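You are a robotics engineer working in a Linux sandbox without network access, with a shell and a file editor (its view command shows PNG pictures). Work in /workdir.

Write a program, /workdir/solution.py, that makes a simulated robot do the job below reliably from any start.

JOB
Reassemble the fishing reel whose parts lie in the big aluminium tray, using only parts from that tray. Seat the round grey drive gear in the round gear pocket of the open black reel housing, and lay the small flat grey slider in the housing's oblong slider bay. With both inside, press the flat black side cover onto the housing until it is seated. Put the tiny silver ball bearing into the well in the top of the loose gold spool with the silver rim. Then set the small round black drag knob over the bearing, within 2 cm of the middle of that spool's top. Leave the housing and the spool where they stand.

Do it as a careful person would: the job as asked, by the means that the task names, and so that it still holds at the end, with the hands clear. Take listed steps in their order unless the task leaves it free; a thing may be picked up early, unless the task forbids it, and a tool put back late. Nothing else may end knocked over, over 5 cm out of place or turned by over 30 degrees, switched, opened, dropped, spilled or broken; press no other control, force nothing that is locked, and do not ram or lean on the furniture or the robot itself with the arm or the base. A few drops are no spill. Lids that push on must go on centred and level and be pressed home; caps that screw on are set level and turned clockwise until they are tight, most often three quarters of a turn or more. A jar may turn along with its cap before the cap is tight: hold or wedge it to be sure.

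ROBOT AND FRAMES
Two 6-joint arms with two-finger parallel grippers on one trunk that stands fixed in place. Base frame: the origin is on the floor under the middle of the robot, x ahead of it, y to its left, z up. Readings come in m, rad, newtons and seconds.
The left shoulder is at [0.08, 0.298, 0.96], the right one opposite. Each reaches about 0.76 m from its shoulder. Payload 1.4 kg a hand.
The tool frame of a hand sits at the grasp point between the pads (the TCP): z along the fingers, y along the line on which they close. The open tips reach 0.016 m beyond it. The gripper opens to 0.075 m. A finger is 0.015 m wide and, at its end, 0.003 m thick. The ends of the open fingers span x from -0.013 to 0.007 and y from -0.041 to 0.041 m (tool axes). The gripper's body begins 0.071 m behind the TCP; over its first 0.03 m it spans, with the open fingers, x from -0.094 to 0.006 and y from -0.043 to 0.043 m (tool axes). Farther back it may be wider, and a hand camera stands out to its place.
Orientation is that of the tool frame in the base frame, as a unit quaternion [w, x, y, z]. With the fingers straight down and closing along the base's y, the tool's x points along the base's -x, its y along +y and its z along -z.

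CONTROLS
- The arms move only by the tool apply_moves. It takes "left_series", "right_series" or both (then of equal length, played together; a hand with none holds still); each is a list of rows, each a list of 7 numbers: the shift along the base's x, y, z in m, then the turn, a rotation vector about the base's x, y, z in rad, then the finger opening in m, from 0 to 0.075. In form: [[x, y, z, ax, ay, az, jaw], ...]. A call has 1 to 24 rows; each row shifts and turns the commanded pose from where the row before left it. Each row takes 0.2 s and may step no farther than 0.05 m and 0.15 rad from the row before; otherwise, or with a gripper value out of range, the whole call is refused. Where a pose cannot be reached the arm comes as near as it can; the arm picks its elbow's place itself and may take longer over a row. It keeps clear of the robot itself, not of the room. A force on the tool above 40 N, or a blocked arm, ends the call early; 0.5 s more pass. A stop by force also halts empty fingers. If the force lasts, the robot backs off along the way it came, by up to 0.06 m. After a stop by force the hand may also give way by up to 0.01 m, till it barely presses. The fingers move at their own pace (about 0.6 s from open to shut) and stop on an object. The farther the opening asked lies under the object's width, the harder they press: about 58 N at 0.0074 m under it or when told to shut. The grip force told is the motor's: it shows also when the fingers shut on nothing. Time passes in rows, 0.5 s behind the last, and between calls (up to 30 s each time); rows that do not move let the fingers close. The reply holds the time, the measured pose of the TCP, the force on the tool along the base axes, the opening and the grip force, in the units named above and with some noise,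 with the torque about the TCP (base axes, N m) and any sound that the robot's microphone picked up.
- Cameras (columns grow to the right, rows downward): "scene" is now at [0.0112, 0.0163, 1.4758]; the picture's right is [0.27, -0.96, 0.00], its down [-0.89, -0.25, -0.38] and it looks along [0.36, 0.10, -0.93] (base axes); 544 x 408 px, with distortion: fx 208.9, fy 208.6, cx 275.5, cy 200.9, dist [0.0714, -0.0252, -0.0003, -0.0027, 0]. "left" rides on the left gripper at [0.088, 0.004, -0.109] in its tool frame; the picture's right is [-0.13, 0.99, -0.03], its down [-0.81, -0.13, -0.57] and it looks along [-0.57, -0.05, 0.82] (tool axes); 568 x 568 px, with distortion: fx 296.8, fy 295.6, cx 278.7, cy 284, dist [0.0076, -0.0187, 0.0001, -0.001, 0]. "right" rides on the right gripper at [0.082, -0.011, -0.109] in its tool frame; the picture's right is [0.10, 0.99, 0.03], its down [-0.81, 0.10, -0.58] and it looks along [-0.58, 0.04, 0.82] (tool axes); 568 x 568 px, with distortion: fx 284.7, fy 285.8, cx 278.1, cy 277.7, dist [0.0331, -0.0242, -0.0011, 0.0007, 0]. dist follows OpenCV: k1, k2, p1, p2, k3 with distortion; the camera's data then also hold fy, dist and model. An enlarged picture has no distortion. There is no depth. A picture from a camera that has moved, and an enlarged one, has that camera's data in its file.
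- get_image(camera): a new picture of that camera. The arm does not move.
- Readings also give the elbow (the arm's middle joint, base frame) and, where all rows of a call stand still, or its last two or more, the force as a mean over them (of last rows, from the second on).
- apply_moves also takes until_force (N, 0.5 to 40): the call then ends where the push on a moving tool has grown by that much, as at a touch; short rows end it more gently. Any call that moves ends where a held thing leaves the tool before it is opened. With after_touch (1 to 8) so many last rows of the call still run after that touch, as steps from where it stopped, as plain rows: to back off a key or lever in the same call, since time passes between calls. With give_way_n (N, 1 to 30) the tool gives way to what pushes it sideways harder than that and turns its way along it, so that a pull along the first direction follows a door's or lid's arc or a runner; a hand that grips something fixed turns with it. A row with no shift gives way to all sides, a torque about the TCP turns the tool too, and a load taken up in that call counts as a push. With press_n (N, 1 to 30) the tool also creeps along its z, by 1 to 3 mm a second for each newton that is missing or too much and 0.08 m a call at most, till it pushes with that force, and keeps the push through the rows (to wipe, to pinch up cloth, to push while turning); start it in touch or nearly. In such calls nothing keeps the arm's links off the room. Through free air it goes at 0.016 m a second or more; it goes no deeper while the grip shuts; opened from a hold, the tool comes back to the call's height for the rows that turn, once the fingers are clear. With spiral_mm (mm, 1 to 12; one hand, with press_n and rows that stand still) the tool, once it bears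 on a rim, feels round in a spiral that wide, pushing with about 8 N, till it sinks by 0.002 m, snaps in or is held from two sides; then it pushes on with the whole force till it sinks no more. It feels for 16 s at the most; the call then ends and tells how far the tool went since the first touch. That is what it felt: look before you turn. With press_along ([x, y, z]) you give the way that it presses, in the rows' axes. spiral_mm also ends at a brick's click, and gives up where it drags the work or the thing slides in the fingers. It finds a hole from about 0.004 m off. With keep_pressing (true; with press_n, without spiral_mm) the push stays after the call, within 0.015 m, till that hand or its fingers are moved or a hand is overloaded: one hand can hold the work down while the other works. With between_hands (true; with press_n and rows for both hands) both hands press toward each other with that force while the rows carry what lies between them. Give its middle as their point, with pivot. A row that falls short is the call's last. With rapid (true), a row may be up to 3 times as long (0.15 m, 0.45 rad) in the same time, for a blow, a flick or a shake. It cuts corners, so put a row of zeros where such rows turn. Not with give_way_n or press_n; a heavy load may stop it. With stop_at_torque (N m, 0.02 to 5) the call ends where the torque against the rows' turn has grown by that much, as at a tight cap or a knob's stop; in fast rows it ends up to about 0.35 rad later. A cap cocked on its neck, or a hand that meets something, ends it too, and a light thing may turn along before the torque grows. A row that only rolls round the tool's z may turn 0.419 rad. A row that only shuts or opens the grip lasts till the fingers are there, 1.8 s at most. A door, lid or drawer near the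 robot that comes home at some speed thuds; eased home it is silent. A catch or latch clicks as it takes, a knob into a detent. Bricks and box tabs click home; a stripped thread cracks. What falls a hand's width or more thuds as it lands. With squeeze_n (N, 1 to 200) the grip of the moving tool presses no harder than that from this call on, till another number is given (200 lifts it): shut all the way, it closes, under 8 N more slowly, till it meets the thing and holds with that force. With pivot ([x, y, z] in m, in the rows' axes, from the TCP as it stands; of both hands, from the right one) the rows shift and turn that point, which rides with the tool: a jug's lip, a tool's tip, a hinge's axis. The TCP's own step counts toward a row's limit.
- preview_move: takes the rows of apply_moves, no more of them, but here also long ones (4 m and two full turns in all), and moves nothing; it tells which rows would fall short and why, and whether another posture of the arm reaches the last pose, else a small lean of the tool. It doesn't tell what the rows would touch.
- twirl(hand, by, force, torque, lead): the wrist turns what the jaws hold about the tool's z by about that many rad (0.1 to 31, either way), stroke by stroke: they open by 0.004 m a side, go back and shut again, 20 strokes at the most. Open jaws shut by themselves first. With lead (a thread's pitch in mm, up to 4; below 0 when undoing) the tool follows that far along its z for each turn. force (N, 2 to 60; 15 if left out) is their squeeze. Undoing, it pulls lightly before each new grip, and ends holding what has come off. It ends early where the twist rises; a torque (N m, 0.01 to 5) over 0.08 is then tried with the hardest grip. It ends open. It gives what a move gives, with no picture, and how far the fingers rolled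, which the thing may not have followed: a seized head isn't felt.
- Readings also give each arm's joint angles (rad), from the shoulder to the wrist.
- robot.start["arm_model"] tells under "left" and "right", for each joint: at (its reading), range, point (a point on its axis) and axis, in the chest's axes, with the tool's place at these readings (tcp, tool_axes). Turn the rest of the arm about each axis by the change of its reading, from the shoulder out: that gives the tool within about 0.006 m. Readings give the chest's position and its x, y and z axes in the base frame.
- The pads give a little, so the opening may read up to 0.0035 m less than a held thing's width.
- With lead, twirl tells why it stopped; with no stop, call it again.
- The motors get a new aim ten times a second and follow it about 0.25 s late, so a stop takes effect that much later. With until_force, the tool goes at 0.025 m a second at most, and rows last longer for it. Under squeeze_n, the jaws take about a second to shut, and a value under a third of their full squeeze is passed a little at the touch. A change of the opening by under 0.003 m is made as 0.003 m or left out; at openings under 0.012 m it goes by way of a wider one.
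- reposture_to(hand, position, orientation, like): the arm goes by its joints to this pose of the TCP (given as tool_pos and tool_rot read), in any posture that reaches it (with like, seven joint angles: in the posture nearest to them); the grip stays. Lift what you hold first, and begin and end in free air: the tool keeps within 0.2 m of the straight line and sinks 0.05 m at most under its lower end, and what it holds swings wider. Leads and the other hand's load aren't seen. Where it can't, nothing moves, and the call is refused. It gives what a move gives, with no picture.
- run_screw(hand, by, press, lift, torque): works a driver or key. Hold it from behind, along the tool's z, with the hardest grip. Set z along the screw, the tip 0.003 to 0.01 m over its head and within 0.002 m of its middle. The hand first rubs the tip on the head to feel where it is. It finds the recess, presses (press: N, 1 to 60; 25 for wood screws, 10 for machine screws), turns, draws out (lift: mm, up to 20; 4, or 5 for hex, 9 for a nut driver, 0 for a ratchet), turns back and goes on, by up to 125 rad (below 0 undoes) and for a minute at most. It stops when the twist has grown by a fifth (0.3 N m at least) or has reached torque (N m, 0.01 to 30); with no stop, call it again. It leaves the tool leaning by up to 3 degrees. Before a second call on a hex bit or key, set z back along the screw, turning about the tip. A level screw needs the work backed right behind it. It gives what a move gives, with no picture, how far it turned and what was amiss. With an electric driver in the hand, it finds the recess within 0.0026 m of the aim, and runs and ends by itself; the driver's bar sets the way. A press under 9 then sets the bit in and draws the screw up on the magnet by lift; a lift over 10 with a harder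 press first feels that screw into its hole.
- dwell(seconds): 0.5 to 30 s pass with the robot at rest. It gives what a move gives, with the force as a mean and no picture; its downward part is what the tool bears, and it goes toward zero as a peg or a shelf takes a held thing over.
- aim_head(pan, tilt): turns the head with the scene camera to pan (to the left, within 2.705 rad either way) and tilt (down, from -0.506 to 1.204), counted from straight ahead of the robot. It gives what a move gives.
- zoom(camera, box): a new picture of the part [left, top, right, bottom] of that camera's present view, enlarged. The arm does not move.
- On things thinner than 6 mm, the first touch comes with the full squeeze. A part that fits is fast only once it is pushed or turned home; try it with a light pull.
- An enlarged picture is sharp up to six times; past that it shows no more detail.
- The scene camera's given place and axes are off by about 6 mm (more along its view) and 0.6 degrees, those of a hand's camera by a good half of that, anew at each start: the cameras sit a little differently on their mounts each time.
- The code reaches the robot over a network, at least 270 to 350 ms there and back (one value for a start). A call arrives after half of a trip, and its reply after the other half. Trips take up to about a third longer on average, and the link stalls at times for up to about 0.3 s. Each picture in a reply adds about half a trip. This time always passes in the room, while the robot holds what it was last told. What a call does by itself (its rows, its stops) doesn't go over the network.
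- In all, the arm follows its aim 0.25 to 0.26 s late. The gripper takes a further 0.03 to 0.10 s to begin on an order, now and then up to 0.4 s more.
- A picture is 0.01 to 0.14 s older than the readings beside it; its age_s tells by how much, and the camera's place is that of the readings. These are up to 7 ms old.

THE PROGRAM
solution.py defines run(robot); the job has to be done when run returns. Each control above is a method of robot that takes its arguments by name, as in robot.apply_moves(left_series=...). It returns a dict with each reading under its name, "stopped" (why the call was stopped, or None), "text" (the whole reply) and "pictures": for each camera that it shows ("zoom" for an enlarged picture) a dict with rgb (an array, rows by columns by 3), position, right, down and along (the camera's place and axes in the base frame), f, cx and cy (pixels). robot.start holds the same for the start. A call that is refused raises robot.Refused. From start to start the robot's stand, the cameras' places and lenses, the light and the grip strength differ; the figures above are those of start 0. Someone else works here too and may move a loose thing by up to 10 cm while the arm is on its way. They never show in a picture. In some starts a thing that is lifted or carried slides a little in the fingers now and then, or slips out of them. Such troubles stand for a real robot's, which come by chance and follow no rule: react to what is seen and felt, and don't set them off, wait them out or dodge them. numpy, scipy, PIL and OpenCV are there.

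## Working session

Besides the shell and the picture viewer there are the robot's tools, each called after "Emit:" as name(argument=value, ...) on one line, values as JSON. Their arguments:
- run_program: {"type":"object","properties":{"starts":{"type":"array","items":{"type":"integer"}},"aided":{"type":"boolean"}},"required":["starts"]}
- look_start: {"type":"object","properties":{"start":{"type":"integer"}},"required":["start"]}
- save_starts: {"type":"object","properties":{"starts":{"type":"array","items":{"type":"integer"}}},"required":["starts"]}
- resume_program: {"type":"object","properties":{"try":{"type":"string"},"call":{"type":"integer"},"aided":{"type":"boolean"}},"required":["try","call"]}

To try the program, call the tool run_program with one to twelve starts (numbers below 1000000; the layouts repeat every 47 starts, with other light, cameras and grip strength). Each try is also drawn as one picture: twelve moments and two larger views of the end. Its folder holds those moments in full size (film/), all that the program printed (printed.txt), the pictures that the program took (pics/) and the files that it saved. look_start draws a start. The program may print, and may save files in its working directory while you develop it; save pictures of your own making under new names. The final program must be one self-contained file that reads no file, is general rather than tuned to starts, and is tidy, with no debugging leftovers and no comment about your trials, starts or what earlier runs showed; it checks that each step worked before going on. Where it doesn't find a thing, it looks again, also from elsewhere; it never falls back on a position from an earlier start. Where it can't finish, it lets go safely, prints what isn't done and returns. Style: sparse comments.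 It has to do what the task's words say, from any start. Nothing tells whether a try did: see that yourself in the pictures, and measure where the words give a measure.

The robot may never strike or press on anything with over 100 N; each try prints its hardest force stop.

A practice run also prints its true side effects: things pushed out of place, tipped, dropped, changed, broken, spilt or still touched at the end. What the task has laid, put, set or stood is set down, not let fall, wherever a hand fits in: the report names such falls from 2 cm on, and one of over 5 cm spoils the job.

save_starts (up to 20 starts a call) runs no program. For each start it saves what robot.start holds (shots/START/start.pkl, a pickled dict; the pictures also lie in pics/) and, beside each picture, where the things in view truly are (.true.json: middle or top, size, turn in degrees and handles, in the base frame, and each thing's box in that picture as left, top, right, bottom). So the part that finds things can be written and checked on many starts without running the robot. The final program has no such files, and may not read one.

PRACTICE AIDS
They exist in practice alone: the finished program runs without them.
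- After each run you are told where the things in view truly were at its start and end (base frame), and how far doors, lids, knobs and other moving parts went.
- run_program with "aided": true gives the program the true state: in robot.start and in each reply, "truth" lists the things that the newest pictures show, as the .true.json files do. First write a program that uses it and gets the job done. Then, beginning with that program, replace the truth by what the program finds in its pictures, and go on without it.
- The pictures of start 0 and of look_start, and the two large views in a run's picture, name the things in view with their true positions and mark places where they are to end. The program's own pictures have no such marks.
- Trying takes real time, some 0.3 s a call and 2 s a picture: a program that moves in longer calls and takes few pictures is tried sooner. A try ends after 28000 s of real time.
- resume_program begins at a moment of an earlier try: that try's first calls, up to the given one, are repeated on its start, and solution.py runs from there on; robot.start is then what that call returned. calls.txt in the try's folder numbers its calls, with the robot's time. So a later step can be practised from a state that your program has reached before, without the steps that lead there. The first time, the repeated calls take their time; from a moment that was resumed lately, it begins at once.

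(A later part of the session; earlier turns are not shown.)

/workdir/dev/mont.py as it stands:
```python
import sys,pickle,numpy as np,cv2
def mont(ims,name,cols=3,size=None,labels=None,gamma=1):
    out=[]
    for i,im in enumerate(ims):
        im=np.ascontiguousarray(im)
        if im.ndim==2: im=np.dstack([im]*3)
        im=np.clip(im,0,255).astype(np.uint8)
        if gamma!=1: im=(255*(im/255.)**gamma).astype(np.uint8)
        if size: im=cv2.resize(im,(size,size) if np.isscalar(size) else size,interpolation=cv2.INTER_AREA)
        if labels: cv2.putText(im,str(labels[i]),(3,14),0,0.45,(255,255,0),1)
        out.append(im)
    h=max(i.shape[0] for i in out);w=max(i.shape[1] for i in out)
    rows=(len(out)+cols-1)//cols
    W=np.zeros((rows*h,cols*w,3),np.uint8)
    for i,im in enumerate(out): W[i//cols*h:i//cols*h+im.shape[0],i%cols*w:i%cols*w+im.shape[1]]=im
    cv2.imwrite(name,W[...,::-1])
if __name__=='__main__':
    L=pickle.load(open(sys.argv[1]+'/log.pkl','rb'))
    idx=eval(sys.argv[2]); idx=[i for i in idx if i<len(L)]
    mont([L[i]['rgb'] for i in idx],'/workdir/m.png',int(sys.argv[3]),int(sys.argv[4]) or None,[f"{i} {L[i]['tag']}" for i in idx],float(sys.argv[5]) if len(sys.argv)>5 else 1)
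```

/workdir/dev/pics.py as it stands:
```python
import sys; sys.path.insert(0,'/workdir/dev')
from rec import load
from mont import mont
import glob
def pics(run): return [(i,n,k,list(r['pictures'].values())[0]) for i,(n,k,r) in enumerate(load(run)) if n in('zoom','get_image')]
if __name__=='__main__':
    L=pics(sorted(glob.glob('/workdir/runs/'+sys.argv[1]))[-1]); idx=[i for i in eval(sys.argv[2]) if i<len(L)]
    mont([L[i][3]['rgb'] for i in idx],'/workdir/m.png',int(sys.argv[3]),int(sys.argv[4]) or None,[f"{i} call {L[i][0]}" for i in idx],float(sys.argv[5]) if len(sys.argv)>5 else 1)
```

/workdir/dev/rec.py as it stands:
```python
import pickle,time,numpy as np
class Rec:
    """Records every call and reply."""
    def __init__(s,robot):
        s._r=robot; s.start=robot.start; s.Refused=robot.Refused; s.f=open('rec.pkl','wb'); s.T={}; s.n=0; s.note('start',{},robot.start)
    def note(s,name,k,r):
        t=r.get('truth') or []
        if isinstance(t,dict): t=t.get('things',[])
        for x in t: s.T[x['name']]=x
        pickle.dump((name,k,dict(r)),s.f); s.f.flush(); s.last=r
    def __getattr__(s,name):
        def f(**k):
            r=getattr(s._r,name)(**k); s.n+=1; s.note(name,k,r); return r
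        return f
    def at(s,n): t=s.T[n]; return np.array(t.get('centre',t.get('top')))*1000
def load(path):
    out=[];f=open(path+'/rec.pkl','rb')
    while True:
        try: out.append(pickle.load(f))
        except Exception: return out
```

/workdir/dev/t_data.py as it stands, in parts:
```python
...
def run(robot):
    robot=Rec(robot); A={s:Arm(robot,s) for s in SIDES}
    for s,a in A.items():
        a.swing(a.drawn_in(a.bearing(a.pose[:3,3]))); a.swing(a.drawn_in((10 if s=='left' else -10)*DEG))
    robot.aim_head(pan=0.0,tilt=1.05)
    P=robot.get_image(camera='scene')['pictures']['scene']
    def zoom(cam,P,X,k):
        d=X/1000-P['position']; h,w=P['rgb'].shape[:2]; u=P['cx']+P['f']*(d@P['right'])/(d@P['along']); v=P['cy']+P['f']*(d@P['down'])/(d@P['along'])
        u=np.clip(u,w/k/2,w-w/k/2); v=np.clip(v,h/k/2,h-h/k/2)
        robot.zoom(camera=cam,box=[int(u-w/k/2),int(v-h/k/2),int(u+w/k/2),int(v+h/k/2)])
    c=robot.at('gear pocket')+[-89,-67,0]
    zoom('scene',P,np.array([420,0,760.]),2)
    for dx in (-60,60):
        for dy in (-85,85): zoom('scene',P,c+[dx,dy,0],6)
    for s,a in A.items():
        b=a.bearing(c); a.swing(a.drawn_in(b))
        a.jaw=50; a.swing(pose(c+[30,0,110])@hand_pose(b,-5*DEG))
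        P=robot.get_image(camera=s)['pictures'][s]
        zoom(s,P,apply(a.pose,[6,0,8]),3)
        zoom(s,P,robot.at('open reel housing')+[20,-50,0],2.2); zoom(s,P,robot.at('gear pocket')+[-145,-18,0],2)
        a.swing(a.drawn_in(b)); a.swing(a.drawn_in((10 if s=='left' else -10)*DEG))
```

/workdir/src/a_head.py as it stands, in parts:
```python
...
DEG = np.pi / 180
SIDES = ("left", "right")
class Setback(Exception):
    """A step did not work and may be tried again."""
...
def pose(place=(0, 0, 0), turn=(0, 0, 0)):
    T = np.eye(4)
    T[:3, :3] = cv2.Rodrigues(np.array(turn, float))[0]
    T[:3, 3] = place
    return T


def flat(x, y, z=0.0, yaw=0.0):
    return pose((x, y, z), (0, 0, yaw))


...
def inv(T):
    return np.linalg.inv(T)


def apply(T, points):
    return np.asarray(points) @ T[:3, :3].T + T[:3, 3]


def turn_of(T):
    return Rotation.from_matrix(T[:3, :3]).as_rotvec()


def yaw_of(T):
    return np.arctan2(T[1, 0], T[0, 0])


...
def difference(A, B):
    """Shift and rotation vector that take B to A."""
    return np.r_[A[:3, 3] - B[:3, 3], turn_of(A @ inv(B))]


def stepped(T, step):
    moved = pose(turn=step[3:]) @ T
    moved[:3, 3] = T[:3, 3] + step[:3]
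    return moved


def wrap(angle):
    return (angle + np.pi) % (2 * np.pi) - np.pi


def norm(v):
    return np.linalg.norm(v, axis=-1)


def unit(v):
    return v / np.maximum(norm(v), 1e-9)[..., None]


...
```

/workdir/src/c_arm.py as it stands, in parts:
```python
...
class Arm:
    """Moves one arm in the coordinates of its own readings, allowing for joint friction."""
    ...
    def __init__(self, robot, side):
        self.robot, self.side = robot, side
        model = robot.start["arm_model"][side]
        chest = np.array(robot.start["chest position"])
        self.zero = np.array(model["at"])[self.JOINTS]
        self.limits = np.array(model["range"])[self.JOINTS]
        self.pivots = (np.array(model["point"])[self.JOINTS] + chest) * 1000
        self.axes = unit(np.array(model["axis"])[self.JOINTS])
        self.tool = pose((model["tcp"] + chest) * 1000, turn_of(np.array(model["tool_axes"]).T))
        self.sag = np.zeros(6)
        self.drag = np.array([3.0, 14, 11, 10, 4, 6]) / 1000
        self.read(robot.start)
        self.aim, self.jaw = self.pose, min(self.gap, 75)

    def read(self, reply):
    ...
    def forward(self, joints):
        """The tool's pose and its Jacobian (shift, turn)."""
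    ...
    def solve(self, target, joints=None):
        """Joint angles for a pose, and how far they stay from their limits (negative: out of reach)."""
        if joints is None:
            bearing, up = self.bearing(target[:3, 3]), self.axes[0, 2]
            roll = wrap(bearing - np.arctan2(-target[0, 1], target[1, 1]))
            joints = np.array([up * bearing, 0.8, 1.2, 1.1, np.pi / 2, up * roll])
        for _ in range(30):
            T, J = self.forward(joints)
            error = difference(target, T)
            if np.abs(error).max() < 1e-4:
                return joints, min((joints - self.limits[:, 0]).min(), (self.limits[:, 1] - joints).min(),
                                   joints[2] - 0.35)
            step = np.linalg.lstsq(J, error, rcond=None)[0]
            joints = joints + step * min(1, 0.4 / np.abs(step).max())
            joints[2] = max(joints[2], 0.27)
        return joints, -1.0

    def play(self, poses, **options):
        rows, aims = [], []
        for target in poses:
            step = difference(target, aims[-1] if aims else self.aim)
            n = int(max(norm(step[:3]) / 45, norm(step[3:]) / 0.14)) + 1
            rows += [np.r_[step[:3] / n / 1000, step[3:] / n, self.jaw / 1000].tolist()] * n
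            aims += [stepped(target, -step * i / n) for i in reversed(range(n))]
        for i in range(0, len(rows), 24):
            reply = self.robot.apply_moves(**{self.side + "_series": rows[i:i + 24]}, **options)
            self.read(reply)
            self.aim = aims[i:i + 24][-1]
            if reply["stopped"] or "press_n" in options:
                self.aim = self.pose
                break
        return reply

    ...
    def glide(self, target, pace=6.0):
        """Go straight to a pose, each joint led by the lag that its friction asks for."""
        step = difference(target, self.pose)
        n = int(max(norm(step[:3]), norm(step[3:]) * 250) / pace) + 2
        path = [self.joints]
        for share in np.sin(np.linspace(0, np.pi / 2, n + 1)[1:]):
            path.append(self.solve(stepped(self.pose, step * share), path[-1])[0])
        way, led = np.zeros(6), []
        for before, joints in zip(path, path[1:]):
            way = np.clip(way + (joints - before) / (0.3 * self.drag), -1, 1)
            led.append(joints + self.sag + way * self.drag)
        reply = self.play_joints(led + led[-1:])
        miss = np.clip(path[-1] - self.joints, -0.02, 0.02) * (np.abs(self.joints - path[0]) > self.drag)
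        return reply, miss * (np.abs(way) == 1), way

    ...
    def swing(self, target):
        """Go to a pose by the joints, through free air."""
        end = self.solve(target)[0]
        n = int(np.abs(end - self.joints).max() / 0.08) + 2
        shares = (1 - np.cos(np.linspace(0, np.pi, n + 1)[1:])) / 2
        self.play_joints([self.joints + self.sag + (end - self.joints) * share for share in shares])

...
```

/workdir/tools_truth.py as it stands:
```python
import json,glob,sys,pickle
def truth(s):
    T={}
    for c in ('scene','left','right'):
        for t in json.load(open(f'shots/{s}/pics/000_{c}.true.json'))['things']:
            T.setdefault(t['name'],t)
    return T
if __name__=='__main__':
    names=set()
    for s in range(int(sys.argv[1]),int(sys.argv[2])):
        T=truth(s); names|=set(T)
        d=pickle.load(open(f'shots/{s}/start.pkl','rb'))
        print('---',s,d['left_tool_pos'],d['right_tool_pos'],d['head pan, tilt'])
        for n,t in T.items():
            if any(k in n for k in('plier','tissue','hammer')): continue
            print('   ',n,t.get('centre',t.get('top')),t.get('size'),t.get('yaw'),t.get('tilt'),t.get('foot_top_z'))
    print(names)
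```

```bash
cd /workdir && python3 - <<'EOF'
s=open('src/c_arm.py').read()
s=s.replace('''        for _ in range(30):
            T, J = self.forward(joints)
            error = difference(target, T)
            if np.abs(error).max() < 1e-4:
                return joints, min((joints - self.limits[:, 0]).min(), (self.limits[:, 1] - joints).min(),
                                   joints[2] - 0.35)
            step = np.linalg.lstsq(J, error, rcond=None)[0]
            joints = joints + step * min(1, 0.4 / np.abs(step).max())
            joints[2] = max(joints[2], 0.27)
        return joints, -1.0
''','''        low, high = self.limits.T
        for _ in range(15):
            T, J = self.forward(joints)
            error = difference(target, T)
            if np.abs(error).max() < 1e-4:
                return joints, min((joints - low).min(), (high - joints).min())
            step = np.linalg.lstsq(J, error, rcond=None)[0]
            joints = np.clip(joints + step * min(1, 0.4 / np.abs(step).max()), low - 0.05, high + 0.05)
        return joints, -1.0
''')
s=s.replace('''        self.pivots = (''','''        self.limits[2, 0] = 0.33  # keeps the elbow bent
        self.pivots = (''')
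s=s.replace('''        end = self.solve(target)[0]
        n =''','''        end = self.reach(target)
        n =''')
s=s.replace("path.append(self.solve(stepped(self.pose, step * share), path[-1])[0])","path.append(self.reach(stepped(self.pose, step * share), path[-1]))")
s=s.replace('''    def play(self''','''    def reach(self, target, joints=None):
        joints, margin = self.solve(target, joints)
        if margin < -0.02:
            raise Setback(f"a pose is out of the {self.side} arm's reach")
        return joints

    def play(self''')
open('src/c_arm.py','w').write(s)
EOF
cat > src/b_shapes.py <<'EOF'


# ---------------------------------------------------------------- shapes

class Shape:
    """Convex solids and drawn loops, with their edges sampled for matching."""

    def __init__(self, solids, loops=(), dark=False, period=2 * np.pi):
        self.dark, self.period = dark, period
        self.corners = np.vstack([*solids, *loops])
        self.radius = norm(self.corners[:, :2]).max()
        self.height = self.corners[:, 2].max()
        lines, planes = [], []
        for corners in solids:
            hull = ConvexHull(corners)
            planes.append(np.unique(hull.equations.round(4), axis=0))
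            normals = hull.equations[:, :3]
            for face, (tri, others) in enumerate(zip(corners[hull.simplices], hull.neighbors)):
                lines += [(tri[i - 1], tri[i - 2], normals[face], normals[other], False)
                          for i, other in enumerate(others)
                          if other > face and normals[face] @ normals[other] < 0.99999]
        up = np.array([0, 0, 1.0])
        lines += [(a, b, up, up, True) for loop in loops for a, b in zip(loop, np.roll(loop, 1, 0))]
        samples = []
        for a, b, *rest in lines:
            n = max(1, round(norm(b - a) / 0.8))
            samples += [(a + (b - a) * (i + 0.5) / n, unit(b - a), *rest) for i in range(n)]
        self.points, self.tangents, self.face1, self.face2, self.drawn = map(np.array, zip(*samples))
        self.first = np.cumsum([0] + [len(p) for p in planes[:-1]])
        self.planes = np.vstack(planes).astype(np.float32)

    def hit(self, eye, points, grow=0.0):
        """The share of the way from the eye to each point at which the shape is met."""
        rate = (points - eye).astype(np.float32) @ self.planes[:, :3].T + np.float32(1e-9)
        t = (grow - self.planes[:, :3] @ eye - self.planes[:, 3]).astype(np.float32) / rate
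        enter = np.maximum.reduceat(np.where(rate < 0, t, -np.inf), self.first, axis=1)
        leave = np.minimum.reduceat(np.where(rate > 0, t, np.inf), self.first, axis=1)
        return np.where((enter < leave) & (leave > 0), enter, np.inf).min(1)

    def distance(self, points):
        beyond = points @ self.planes[:, :3].T + self.planes[:, 3]
        return np.maximum.reduceat(beyond, self.first, axis=1).min(1)

    def edges(self, eye, most=900):
        """Points, tangents and outward normals of the edges in sight, and which are outline."""
        ray = unit(eye - self.points)
        front1, front2 = (ray * self.face1).sum(1) > 0, (ray * self.face2).sum(1) > 0
        across = np.cross(self.tangents, ray)
        i = np.flatnonzero(((front1 != front2) | (front1 & self.drawn)) & (norm(across) > 0.3))
        i = i[::len(i) // most + 1]
        i = i[self.hit(eye, self.points[i], -0.06) > 1]
        points, normals = self.points[i], unit(across[i])
        normals *= np.where((normals * (self.face1 + self.face2)[i]).sum(1) < 0, -1, 1)[:, None]
        outline = ~self.drawn[i]
        for aside in (0.15, 0.7):
            outline &= np.isinf(self.hit(eye, points + aside * normals))
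        keep = outline | self.drawn[i] | (not self.dark)
        return points[keep], self.tangents[i][keep], normals[keep], outline[keep]


def ring(radius, z, middle=(0, 0), n=24):
    angles = (np.arange(n) + 0.5) * 2 * np.pi / n
    radius = radius / np.sqrt(np.sinc(2 / n))
    return np.c_[middle[0] + radius * np.cos(angles), middle[1] + radius * np.sin(angles), np.full(n, z)]


def lathe(profile, middle=(0, 0), n=24):
    return np.vstack([ring(radius, z, middle, n) for radius, z in profile])


def prism(outline, *heights):
    return np.array([(x, y, z) for z in heights for x, y in outline], float)


def box(xs, ys, zs):
    return np.array(list(itertools.product(xs, ys, zs)), float)


def rod(radius, x0, x1, y, z):
    return lathe([(radius, x0), (radius, x1)], (y, z), 16)[:, [2, 0, 1]]


def swept(path, sections):
    """Solids that join upright cross-sections (sideways, height) along a level path."""
    ahead = unit(np.gradient(np.array(path, float), axis=0))
    cuts = [[(x - ty * s, y + tx * s, z) for s, z in section]
            for (x, y), (tx, ty), section in zip(path, ahead, sections)]
    return [np.array(a + b) for a, b in zip(cuts, cuts[1:])]


def tube(stations):
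    circle = ring(1, 0, n=12)[:, :2]
    return swept([s[:2] for s in stations], [circle * (w, h) + (0, z) for _, _, w, h, z in stations])


def inset(outline, depth):
    along = unit(np.roll(outline, -1, 0) - outline)
    after = np.c_[-along[:, 1], along[:, 0]]
    before = np.roll(after, 1, 0)
    return outline + depth * (after + before) / (1 + (after * before).sum(1))[:, None]


BODY = np.array([(17.48, 17.48), (10.69, 23.46), (-8.18, 24.64), (-25.28, 21.76), (-35.26, 13.9),
                 (-38.35, 0.94), (-32.46, -13.94), (-14.77, -17.54), (8.32, -17.74), (17.31, -9.36)])
EARS = [(11.38, 25.26), (-26.04, 23.49), (-36.08, -9.79), (-9.63, -19.53)]
TRAY_HALF, TRAY_CORNER, TRAY_RIM = np.array([138.5, 185.0]), 36.0, 22.0


def housing_shape():
    inner = inset(BODY, 2.6)
    walls = [prism([BODY[i], BODY[i - 1], inner[i - 1], inner[i]], 1.9, 16.89) for i in range(len(BODY))]
    bosses = [lathe([(3, 6), (3, 17.13)], ear, 12) for ear in EARS]
    neck = [rod(4.96, 17, 24.6, 8.51, 11.77), rod(3.81, 24, 31.6, 8.51, 11.77)]
    stem = tube([(6.45, -16.7, 9.0, 6.6, 6.8), (10.77, -24.71, 6.76, 5.9, 7.22), (21.18, -29.65, 5.75, 5.14, 6.9),
                 (28.59, -33.65, 5.28, 4.52, 6.55), (34.57, -41.59, 4.77, 4.87, 6.4),
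                 (36.35, -48.65, 4.63, 4.31, 5.84), (36.17, -56.93, 5.08, 3.44, 4.43)])
    foot = tube([(6.14, -58.22, 2.51, 4.26, 6.11), (20.03, -58.83, 3.63, 5.17, 5.48), (35.36, -59.7, 4.05, 5.9, 5.92),
                 (50.29, -61.14, 3.5, 5.9, 5.91), (67.38, -63.54, 2.36, 4.44, 6.01)])
    return Shape([prism(BODY, 0.43, 2)] + walls + bosses + neck + stem + foot,
                 [ring(1.34, 17.13, ear, 10) for ear in EARS], dark=True)


def cover_shape():
    ears = [lathe([(3, 2.0), (3, 4.52)], ear, 12) for ear in EARS]
    holes = [ring(1.34, 4.52, ear, 10) for ear in EARS] + [ring(4.44, 9.1)]
    return Shape([prism(BODY, 2.48, 4.21), lathe([(10.87, 4.21), (7, 9.1)])] + ears, holes, dark=True)


def slider_shape():
    plate = [(-11.27, -1.53), (-4.19, -12.53), (4.67, -13.07), (10.66, -7.72), (10.16, 10.96), (8.15, 13.02),
             (-6.14, 13.93), (-10.2, 10.51)]
    ridge = itertools.repeat([(-1.2, 1.5), (1.2, 1.5), (-1.2, 4.7), (1.2, 4.7), (-0.84, 5.53), (0.84, 5.53), (0, 5.89)])
    return Shape([prism(plate, 0.2, 1.55), rod(3.91, -8.26, 8.86, 7.87, 4.24)]
                 + swept([(-8.28, 2.53), (-8.93, -2.94), (-3.92, -11.01)], ridge)
                 + swept([(6.49, 3.96), (8.87, -0.63), (8.6, -8.01), (5.11, -11.02)], ridge))


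def knob_shape():
    bar = np.vstack([box((-1.91, 1.91), (-10.4, 10.4), (3.1, 9)), box((-0.9, 0.9), (-11.39, 11.39), (3.1, 9)),
                     box((-0.9, 0.9), (-10.4, 10.4), (9.97,))])
    return Shape([lathe([(12.71, 0.1), (12.71, 3.11), (3, 4.5)], n=12), bar], dark=True, period=np.pi)


def tray_shape():
    rim = ring(TRAY_CORNER, 0)[:, :2]
    return Shape([prism(rim + np.sign(rim) * (TRAY_HALF - TRAY_CORNER), TRAY_RIM - 3, TRAY_RIM)], period=np.pi)


FINGER = [[(6.5, 0, 14.5), (5.2, 0, 16), (-1.5, 0, 16), (-3, 0, 15), (6.5, 2.3, 14.5), (5.2, 1.7, 16), (-2, 1.7, 15.5)],
          [(6.5, 0, -8), (6.5, 5.7, -8), (-18, 0, -8), (-18, 5.7, -8)],
          [(6.5, 0, -58), (6.5, 27, -58), (-58, 0, -58), (-58, 27, -58)]]


def finger_shape(sign):
    return Shape([np.array(a + b) * (1, sign, 1) for a, b in zip(FINGER, FINGER[1:])], dark=True)


def make_shapes():
    shapes = {
        "tray": tray_shape(), "housing": housing_shape(), "cover": cover_shape(), "knob": knob_shape(),
        "slider": slider_shape(),
        "gear": Shape([lathe([(13.3, 0.1), (13.3, 4.39)], n=40), lathe([(3.87, 4.39), (3.87, 15.1), (3, 16.7)])],
                      [ring(2.6, 16.7)], period=0),
        "spool": Shape([lathe([(21.05, 29), (21.05, 31.3), (20.3, 32.2)], n=48),
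                        lathe([(21.46, 2), (21.46, 14.4)], n=48), lathe([(14.2, 14.4), (14.2, 29)], n=32)],
                       [ring(11.87, 32.2, n=32)], period=0),
        "bearing": Shape([lathe([(5.5, 0), (5.5, 4)], n=36)], [ring(4.5, 4), ring(3.2, 4)], period=0),
    }
    for side, sign in itertools.product(SIDES, (1, -1)):
        shapes[side, sign] = finger_shape(sign)
    return shapes
EOF
cat > src/d_vision.py <<'EOF'


# ---------------------------------------------------------------- pictures

class Picture:
    def __init__(self, data):
        self.rgb = data["rgb"]
        self.focal = np.array([data["f"], data.get("fy", data["f"])])
        self.middle = np.array([data["cx"], data["cy"]])
        self.lens = data.get("dist", np.zeros(5))
        self.size = np.array(self.rgb.shape[1::-1])
        axes = np.array([data["right"], data["down"], data["along"]]).T
        self.told = self.pose = pose(np.array(data["position"]) * 1000, turn_of(axes))
        self.grey = self.rgb.astype(np.float32).mean(2)

    def pixels(self, points):
        seen = apply(inv(self.pose), points)
        x, y = np.moveaxis(seen[..., :2] / np.maximum(seen[..., 2:], 1), -1, 0)
        k1, k2, p1, p2 = self.lens[:4]
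        r2 = np.minimum(x * x + y * y, 2.5)
        radial = 1 + k1 * r2 + k2 * r2 * r2 + 2 * (p1 * y + p2 * x) * (r2 < 2.5)
        return np.stack([x * radial + p2 * r2, y * radial + p1 * r2], -1) * self.focal + self.middle

    def shows(self, points):
        return (np.abs(self.pixels(points) - self.size / 2) < self.size / 2 - 4).all(-1)

    def grain(self, place):
        """The width of a pixel at a place."""
        return max(apply(inv(self.pose), place)[2], 1) / self.focal[0]

    def sample(self, image, points, blur):
        grain = self.grain(points.reshape(-1, 3).mean(0))
        smooth = cv2.GaussianBlur(image, (0, 0), max(0.6, blur / grain))
        where = self.pixels(points).astype(np.float32).reshape(len(points), -1, 2)
        values = cv2.remap(smooth, where, None, cv2.INTER_CUBIC, borderMode=cv2.BORDER_REPLICATE)
        return values.reshape(points.shape[:-1] + image.shape[2:])

    def edge_offsets(self, T, edges, rising, reach):
        """For each model edge, the way along its normal to an edge in the picture, and its contrast."""
        points, tangents, normals = (v[:, None, None] for v in edges[:3])
        step = max(reach / 14, self.grain(T[:3, 3]) / 2)
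        n = int(reach / step) + 3
        across = np.arange(-n, n + 1) * step
        strip = points + normals * across[:, None, None] + tangents * np.linspace(-0.5, 0.5, 3)[:, None]
        profile = self.sample(self.grey, apply(T, strip), 0.8 * step).mean(2)
        slope = (profile[:, 2:] - profile[:, :-2]) / 2
        slope = np.where(rising[:, None], slope, np.abs(slope))
        before, peak, after = slope[:, :-2], slope[:, 1:-1], slope[:, 2:]
        contrast = np.where((peak >= before) & (peak > after) & (peak > 0.8), peak / (profile[:, 2:-2] + 30), 0)
        best = np.arange(len(peak)), (np.sqrt(contrast) * np.exp(-(across[2:-2] / reach) ** 2)).argmax(1)
        fine = (before - after)[best] / np.minimum(2 * (before - 2 * peak + after)[best], -1e-6)
        return across[2:-2][best[1]] + step * np.clip(fine, -0.5, 0.5), contrast[best]

    def support(self, T, edges, rising):
        """How well the picture's gradients line up with each model edge, from -1 to 1."""
        points, tangents, normals = edges[:3]
        step = max(0.3, 0.7 * self.grain(T[:3, 3]))
        along = np.cross(normals, unit(points - apply(inv(T), self.pose[:3, 3])))
        around = points[:, None] + step * np.stack([normals, -normals, along, -along], 1)
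        shade = np.log(np.maximum(self.sample(self.grey, apply(T, around), step), 0) + 20)
        a, b = shade[:, 0] - shade[:, 1], shade[:, 2] - shade[:, 3]
        return (a * np.where(rising, np.abs(a), a) - b * b) / (a * a + b * b + 0.04 ** 2)

    def search(self, shape, T, radius, yaws, cell=0.8, keep=6):
        """The likeliest poses of a shape that is shifted and turned in the x-y plane of T."""
        eye = apply(inv(T), self.pose[:3, 3])
        level = np.median(shape.corners[:, 2])
        outlines = []
        for yaw in yaws:
            turn = flat(0, 0, 0, yaw)
            points, tangents, normals, outline = shape.edges(apply(inv(turn), eye), 350)
            seen = apply(turn, np.array([points, points + 0.1 * tangents, points + 0.1 * normals]))
            seen = seen[:, outline | (not shape.dark)] - eye
            spot, ahead, aside = (eye + seen * (level - eye[2]) / seen[..., 2:])[..., :2] @ [1, 1j]
            out = 1j * (ahead - spot) / np.abs(ahead - spot)
            outlines.append((spot / cell, out * np.sign((out.conj() * (aside - spot)).real)))
        half = int(max(np.abs(spots).max() for spots, _ in outlines)) + 2
        n = int(radius / cell)
        x, y = np.meshgrid(*[np.arange(-n - half, n + half + 1) * cell] * 2)
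        grid = apply(T, np.stack([x, y, np.full_like(x, level)], -1))
        gy, gx = np.gradient(np.log(np.maximum(self.sample(self.grey, grid, 0.5 * cell), 0) + 20))
        power = 1 if shape.dark else 2
        field = ((gx + 1j * gy) / np.sqrt(gx ** 2 + gy ** 2 + 0.04 ** 2)) ** power * self.shows(grid)
        field = cv2.GaussianBlur(np.dstack([field.real, field.imag]).astype(np.float32), (0, 0), 0.7)
        found = []
        for yaw, (spots, out) in zip(yaws, outlines):
            stencil = np.zeros((2 * half + 1,) * 2, complex)
            np.add.at(stencil, (np.rint(spots.imag).astype(int) + half, np.rint(spots.real).astype(int) + half),
                      out ** power / len(out))
            scores = cv2.matchTemplate(field, np.dstack([stencil.real, stencil.imag]).astype(np.float32), cv2.TM_CCORR)
            for _ in range(keep):
                _, score, _, (u, v) = cv2.minMaxLoc(scores)
                found.append((score, (u - n) * cell, (v - n) * cell, yaw))
                cv2.circle(scores, (u, v), 5, -1, -1)
        best = []
        for score, x, y, yaw in sorted(found, reverse=True):
            if all(np.hypot(x - a, y - b) > 5 * cell or abs(wrap(yaw - c)) > 0.4 for a, b, c in best):
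                best.append((x, y, yaw))
        return [T @ flat(x, y, 0, yaw) for x, y, yaw in best[:keep]]


def twist(T):
    return np.r_[T[:3, 3], turn_of(T)]


def adjoint(T):
    A = block_diag(T[:3, :3], T[:3, :3])
    A[:3, 3:] = np.cross(T[:3, 3], T[:3, :3].T).T
    return A


class Match:
    """A shape fitted to the edges in a picture, starting from a guess."""

    def __init__(self, picture, shape, guess, expected, spread, hidden, reach=2.0):
        self.pose, self.score, self.share, self.info = guess, 0.0, 0.0, np.zeros((6, 6))
        grain, stiffness = picture.grain(guess[:3, 3]), inv(spread)
        for i, span in enumerate(np.geomspace(reach, 0.6, 8) + grain):
            T = self.pose
            if i % 4 == 0:
                edges = shape.edges(apply(inv(T), picture.pose[:3, 3]))
                points = apply(T, edges[0])
                seen = picture.shows(points) & ~hidden(points)
                if seen.sum() < 15:
                    return
                edges = [v[seen] for v in edges]
                rising = edges[3] & shape.dark
            offsets, contrast = picture.edge_offsets(T, edges, rising, span)
            weights = np.minimum(contrast / 0.04, 1) * np.where(edges[3], 1, 0.7) / (1 + (offsets / (0.3 * span)) ** 2)
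            weights /= (0.3 * span) ** 2 + grain ** 2
            rows = np.c_[edges[2], np.cross(edges[0], edges[2])]
            self.info = rows.T @ (rows * weights[:, None])
            pull = rows.T @ (weights * offsets) + stiffness @ twist(inv(T) @ expected)
            step = np.linalg.solve(self.info + stiffness, pull)
            self.pose = T @ pose(step[:3], step[3:])
        self.edges, self.share = edges, seen.mean()
        self.score = picture.support(self.pose, edges, rising).mean()
EOF
cat > dev/core.py <<'EOF'
import glob,sys
sys.path.insert(0,'/workdir/dev')
for _f in sorted(glob.glob('/workdir/src/*.py')): exec(compile(open(_f).read(),_f,'exec'))
from rec import load
from mont import mont
from pics import pics
import time,pickle
np.set_printoptions(precision=2,suppress=True,linewidth=200)
def draw(im,pic,T,shape=None,edges=None,up=1,col=(255,0,0)):
    e=edges if edges is not None else shape.edges(apply(inv(T),pic.pose[:3,3]))
    for u,o in zip((pic.pixels(apply(T,e[0]))+.5)*up-.5,e[3]):
        if abs(u).max()<1e4: cv2.circle(im,(int(u[0]*16),int(u[1]*16)),10,col if o else (0,255,0),-1,cv2.LINE_AA,4)
def canvas(pic,up=1,gamma=0.8): return cv2.resize((255*(pic.rgb/255.)**gamma).astype(np.uint8),None,fx=up,fy=up,interpolation=cv2.INTER_CUBIC)
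NAMES={'main drive gear':'gear','gear pocket':'housing','oscillation slider':'slider','reel side cover':'cover','large ball bearing':'bearing','gold spool':'spool','loose drag knob':'knob','aluminium work tray':'tray'}
EOF
cat > t1.py <<'EOF'
from dev.core import *
from tools_truth import truth
S=make_shapes(); ims=[]
none=lambda p:np.zeros(len(p),bool)
for st in (1,3):
    L=[Picture(p[3]) for p in pics(f'runs/015_start{st}')]; tr={NAMES[k]:v for k,v in truth(st).items() if k in NAMES}
    t=time.time(); c=L[1].search(S['tray'],flat(420,0,762),250,np.arange(-90,90,2)*DEG,2.5,3); print('tray',[(x[:2,3],round(yaw_of(x)/DEG)) for x in c],time.time()-t)
    im=canvas(L[1]); draw(im,L[1],c[0],S['tray']); ims.append(im)
    C={i:canvas(L[i]) for i in (3,4,5)}
    for i in C: draw(C[i],L[i],c[0],S['tray'])
    for n,i in dict(housing=5,cover=3,knob=3,spool=3,bearing=3,gear=4,slider=4).items():
        s=S[n]; t=time.time(); yaws=np.arange(0,s.period+1e-6,2.5/s.radius if n!='housing' else 0.06)
        cs=L[i].search(s,c[0],170,yaws,1.5 if n=='housing' else 0.8); t1=time.time()
        ms=[Match(L[i],s,g,g,np.diag([3,3,.1,.005,.005,.2])**2,none) for g in cs]; m=max(ms,key=lambda m:m.score)
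        x=tr.get(n); print(n,np.array([m.score for m in ms]),m.pose[:2,3]-np.array(x.get('centre',x.get('top')))[:2]*1000 if x else None,round(yaw_of(m.pose)/DEG),x and x['yaw'],round(t1-t,2),round(time.time()-t1,2))
        draw(C[i],L[i],m.pose,s)
    ims+=[C[3],C[4]]
mont(ims,'m.png',3)
EOF
python3 t1.py
```

```text
tray [(array([462.5,  -2.5]), 2), (array([455.,  15.]), 2), (array([462.5, -25. ]), 2)] 0.60675048828125
housing [0.77 0.26 0.06 0.09 0.16 0.01] [-12.31   2.22] -114 -114.0 0.83 0.16
cover [0.85 0.16 0.24 0.14 0.19 0.24] [-15.19  -9.46] -87 -88.0 1.16 0.17
knob [0.95 0.91 0.89 0.89 0.76 0.31] [-11.94   1.2 ] 129 129.0 0.23 0.07
spool [0.59 0.74 0.38 0.57 0.33 0.46] [-12.79   0.52] 1 -88.0 0.06 0.2
bearing [0.64 0.53 0.52 0.39 0.4  0.35] [-13.45   1.71] 2 -84.0 0.04 0.07
gear [0.76 0.43 0.76 0.32 0.29 0.33] [-12.17   2.06] 4 -57.0 0.04 0.11
slider [0.61 0.43 0.37 0.36 0.32 0.47] [-13.33   2.22] -99 -100.0 0.55 0.14
tray [(array([420., -70.]), -2), (array([420. , -47.5]), -2), (array([417.5, -82.5]), -2)] 0.5886101722717285
housing [ 0.49  0.15  0.02  0.09 -0.03  0.03] [-14.86  -9.38] -118 -118.0 0.82 0.15
cover [0.84 0.14 0.13 0.17 0.07 0.24] None -92 None 1.12 0.16
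knob [0.86 0.86 0.93 0.82 0.83 0.28] [-13.07  -8.27] 86 -95.0 0.22 0.07
spool [0.57 0.36 0.77 0.37 0.42 0.5 ] [-11.8   -9.04] 3 -92.0 0.07 0.19
bearing [0.83 0.56 0.48 0.38 0.35 0.28] [-11.13  -6.28] -2 -114.0 0.04 0.06
gear [0.69 0.35 0.28 0.38 0.33 0.26] [-15.58  -6.36] -3 -81.0 0.04 0.11
slider [0.55 0.38 0.24 0.3  0.22 0.31] [-15.84  -8.17] 119 118.0 0.52 0.14
```

View /workdir/m.png

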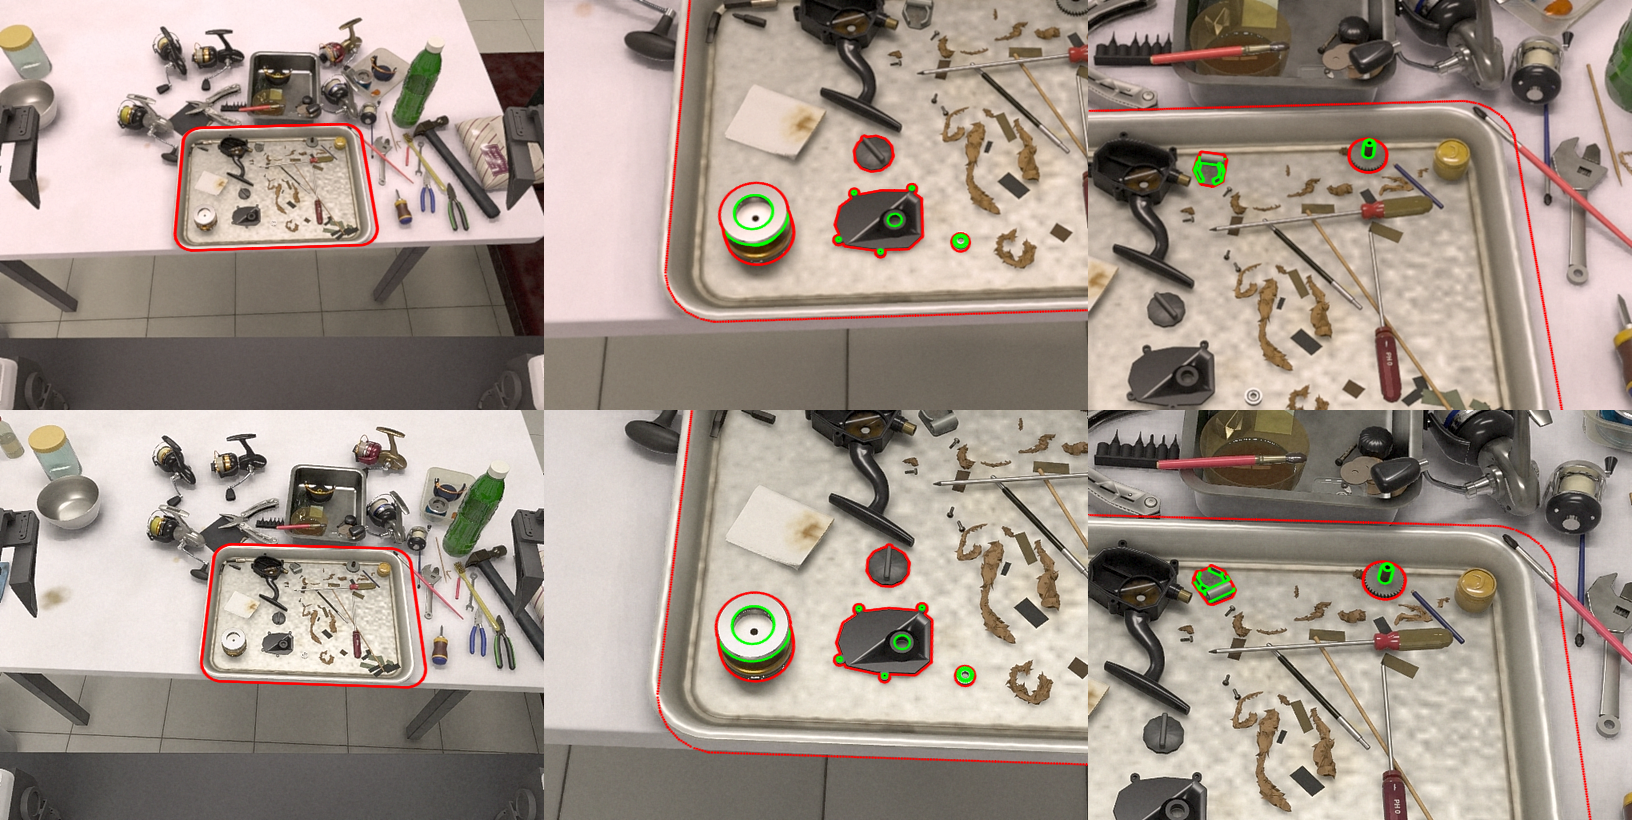

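```bash
cd /workdir && cat > t2.py <<'EOF'
from dev.core import *
from scipy.optimize import least_squares
B=pickle.load(open('runs/007_start37/log.pkl','rb')); st=pickle.load(open('shots/37/start.pkl','rb'))
class R: start=st
a=Arm(R,'left'); mount=inv(a.tool)@Picture(st['pictures']['left']).told
D=[]
for i in (55,57,59,61,63):
    p=Picture(B[i]); g=B[i]['read']['left_finger_gap']*1000; up=cv2.resize(p.grey,None,fx=4,fy=4,interpolation=cv2.INTER_CUBIC)
    k=np.ones((21,21)); lo,hi=cv2.erode(cv2.blur(up,(9,9)),k),cv2.dilate(cv2.blur(up,(9,9)),k)
    m=np.where(hi-lo>70,up<(hi+lo)/2,up<100).astype(np.uint8); e=np.argwhere((m[:,1:]!=m[:,:-1]))[:,::-1]+[.5,0]; e2=np.argwhere((m[1:]!=m[:-1]))[:,::-1]+[0,.5]
    e=np.vstack([e,e2])[::8]; e=e[hi[e[:,1].astype(int),e[:,0].astype(int)]>150]; e=(e+.5)/4-.5; p.pose=mount
    lim=p.pixels(np.array([6.5,0,-40.]))[1]; e=e[e[:,1]<lim]; D.append((p,g,e)); print(g,len(e))
def fing(v):
    return [[(6.5,0,v[0]),(v[1],0,16),(-1.5,0,16),(v[2],0,15),(6.5,v[3],v[0]),(v[1],v[4],16),(-2,v[4],15.5)],[(6.5,0,v[5]),(6.5,v[6],v[5]),(v[7],0,v[5]),(v[7],v[6],v[5])],[(6.5,0,-58),(6.5,v[8],-58),(v[9],0,-58),(v[9],v[8],-58)]]
v0=np.array([14.5,5.2,-3,2.3,1.7,-8,5.7,-18,27,-58,0,0,0,0,0,0,0]); sig=np.array([1,1,1,1,1,3,2,5,5,15,5,5,5,.006,.006,.006,.3])
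def res(v):
    F=fing(v); out=[]
    for p,g,e in D:
        p.pose=mount@pose(v[10:13],v[13:16]); d=[]
        for s in (1,-1):
            for x,y in zip(F,F[1:]):
                h=ConvexHull(p.pixels((np.array(x+y)+[0,(g+v[16])/2,0])*[1,s,1])).equations; d.append((e@h[:,:2].T+h[:,2]).max(1))
        out.append(np.min(d,0)*p.grain([6,0,10]))
    return np.r_[np.concatenate(out),(v-v0)/sig*0.2]
v=v0
for fs in (3,0.5,0.1): r=least_squares(res,v,loss='soft_l1' if fs>.2 else 'cauchy',f_scale=fs,x_scale=sig); v=r.x
print(v[:13],v[13:16]*1000,v[16],np.percentile(np.abs(r.fun),[50,90]))
for p,g,e in D: print(p.focal,p.middle)
# tray
ims=[]
for s,c,z,off in ((1,(474,3),754,(-12.5,1.5)),(3,(436.5,-52.5),758,(-13.5,-7.5))):
    L=[Picture(p[3]) for p in pics(f'runs/015_start{s}')]
    for h in (21,1):
        T=flat(c[0]+off[0],c[1]+off[1],z+h,(2 if s==1 else -2)*DEG); y,x=np.meshgrid(np.arange(200,-200,-.5),np.arange(150,-150,-.5)); G=apply(T,np.stack([x,y,0*x],-1)); im=np.zeros(x.shape+(3,),np.uint8)
        for p in L[2:6]: k=p.shows(G); im[k]=p.sample(p.rgb,G,0)[k]
        for t in range(0,800,20): im[297:303,t]=(255,0,0)
        for t in range(0,600,20): im[t,397:403]=(255,0,0)
        ims.append(im)
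mont([ims[0],ims[3]],'m.png',2)
EOF
python3 t2.py
```

```text
74.89999999999999 316
50.2 464
30.0 563
14.9 685
0.0 497
[ 16.31   5.2   -6.81   2.86   1.7  -11.33   7.69 -26.53  26.88 -58.    -1.77  -6.46  -3.04] [12.56  1.69  5.49] 0.10928200010130655 [0.04 1.17]
[552.9 552.9] [233.3 342.4]
[690.9 690.9] [220.9 357.3]
[863.7 863.7] [205.2 375.6]
[1063. 1063.] [187.3 397.2]
[1381.9 1381.9] [158.3 431.2]
```

```bash
cd /workdir && cp m.png m_tray.png && python3 - <<'EOF'
s=open('t2.py').read()
s=s[:s.index('# tray')]
i=s.index('def fing');j=s.index('def res')
s=s[:i]+'''def fing(v):
    return [[(6.5,0,15),(5,0,16),(-1.5,0,16),(v[0],0,14),(6.5,v[1],15),(6.5,v[2],14),(-2,v[1],15.5)],[(6.5,0,v[3]),(6.5,v[4],v[3]),(v[5],0,v[3]),(v[5],v[4],v[3])],[(6.5,0,-58),(6.5,v[6],-58),(v[7],0,-58),(v[7],v[6],-58)]]
v0=np.array([-3.5,1.7,2.5,-8,5.7,-19,27,-58,0,0,0,0,0,0,0,0,0]); sig=np.array([1,1,1,3,2,5,5,15,1,1,5,5,5,.006,.006,.006,.3])
'''+s[j:]
s+='''
ims=[]
for p,g,e in D[1::2]:
    im=canvas(p); F=fing(v)
    for sg in (1,-1): draw(im,p,pose((0,sg*g/2,0)),Shape([np.array(a+b)*(1,sg,1) for a,b in zip(F,F[1:])],dark=True))
    ims.append(im[170:])
t=cv2.imread('m_tray.png')[...,::-1]; o=np.zeros((398,1600,3),np.uint8); o[:,:1136]=np.hstack(ims)
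mont([np.vstack([t,o])],'m.png',1)
'''
open('t2.py','w').write(s)
EOF
python3 t2.py | sed -n 6p
```

```text
[ -8.29   2.36   2.9  -12.26   7.58 -26.7   26.68 -58.     0.    -0.    -1.87  -6.81  -3.68] [4.84 2.25 6.58] 0.2644546377538878 [0.04 1.17]
```

View /workdir/m.png

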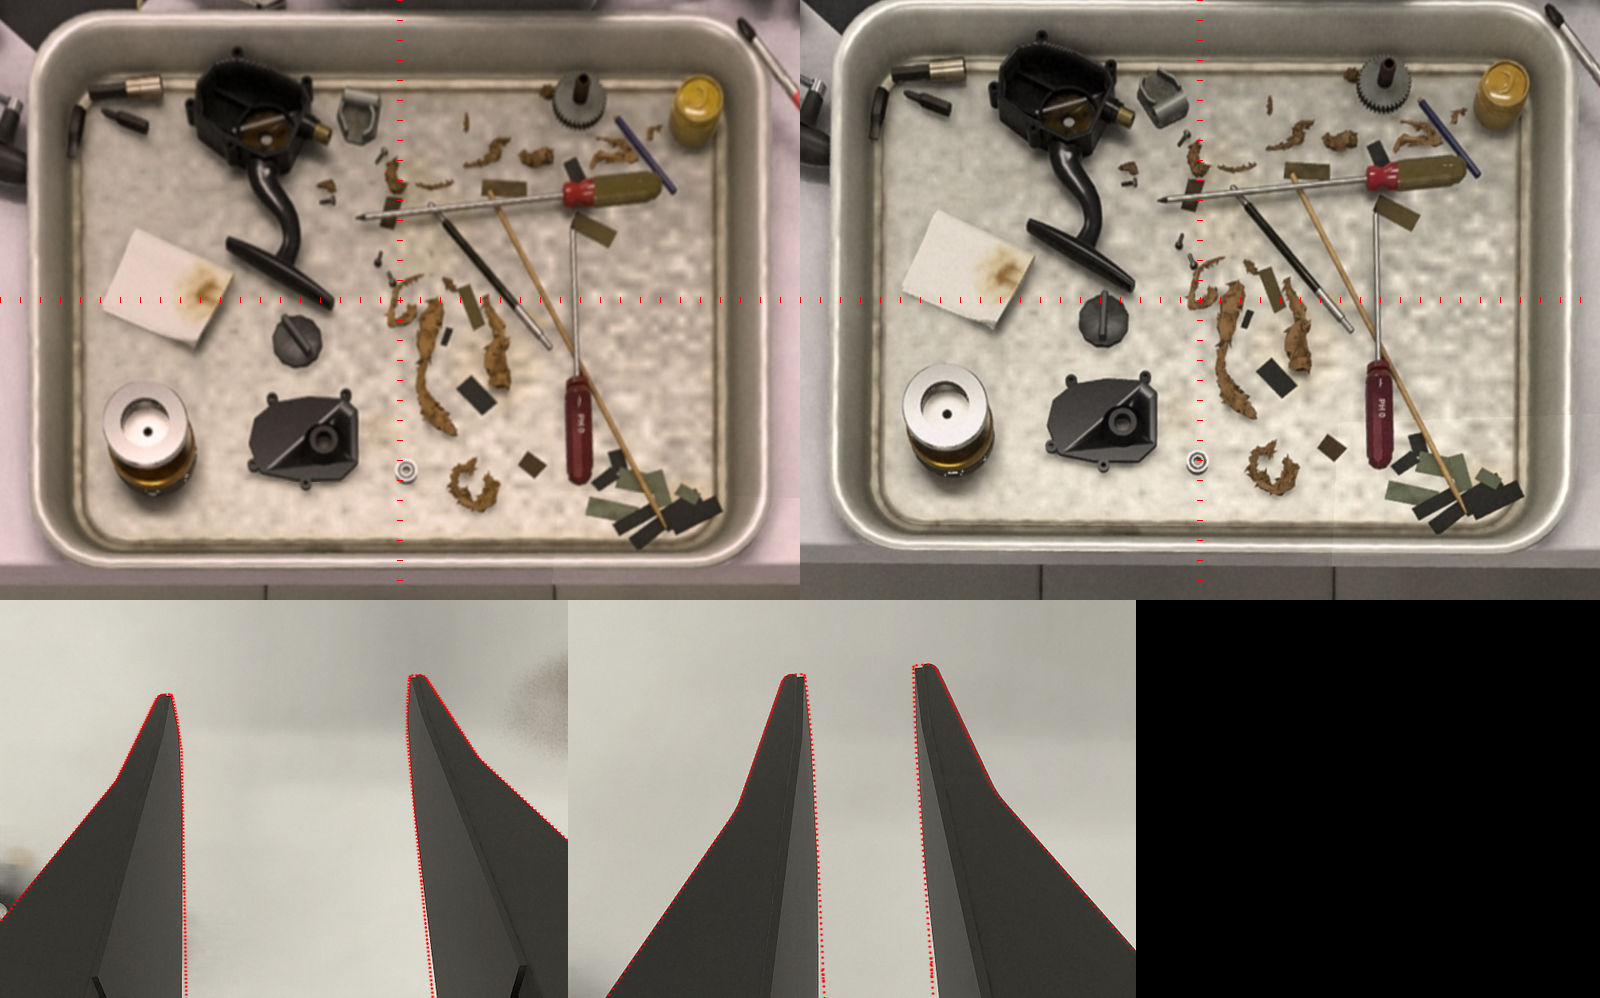

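```bash
cd /workdir && python3 - <<'EOF'
s=open('t2.py').read()
s=s[:s.index('ims=[]')]
i=s.index('def fing');j=s.index('def res')
s=s[:i]+'''def fing(v):
    return [[(6.5,0,15),(5,0,16),(-1.5,0,16),(v[0],0,14),(6.5,v[1],15),(6.5,v[2],14),(-2,v[1],15.5)],[(6.5,v[8],v[3]),(6.5,v[4],v[3]),(v[5],v[8],v[3]),(v[5],v[4],v[3])],[(6.5,v[9],-58),(6.5,v[6],-58),(v[7],v[9],-58),(v[7],v[6],-58)]]
v0=np.array([-3.5,1.7,2.5,-8,5.7,-19,27,-58,0.5,1.5,0,0,0,0,0,0,0]); sig=np.array([1,1,1,3,2,5,5,15,1,1,5,5,5,.002,.002,.002,.3])
'''+s[j:]
open('t2.py','w').write(s)
EOF
python3 t2.py | sed -n 6p
```

```text
[ -8.15   2.33   2.89 -12.36   7.57 -25.35  26.57 -58.    -0.2    1.5   -1.85  -6.55  -3.78] [6.35 2.04 6.49] 0.3000490833027952 [0.04 1.17]
```

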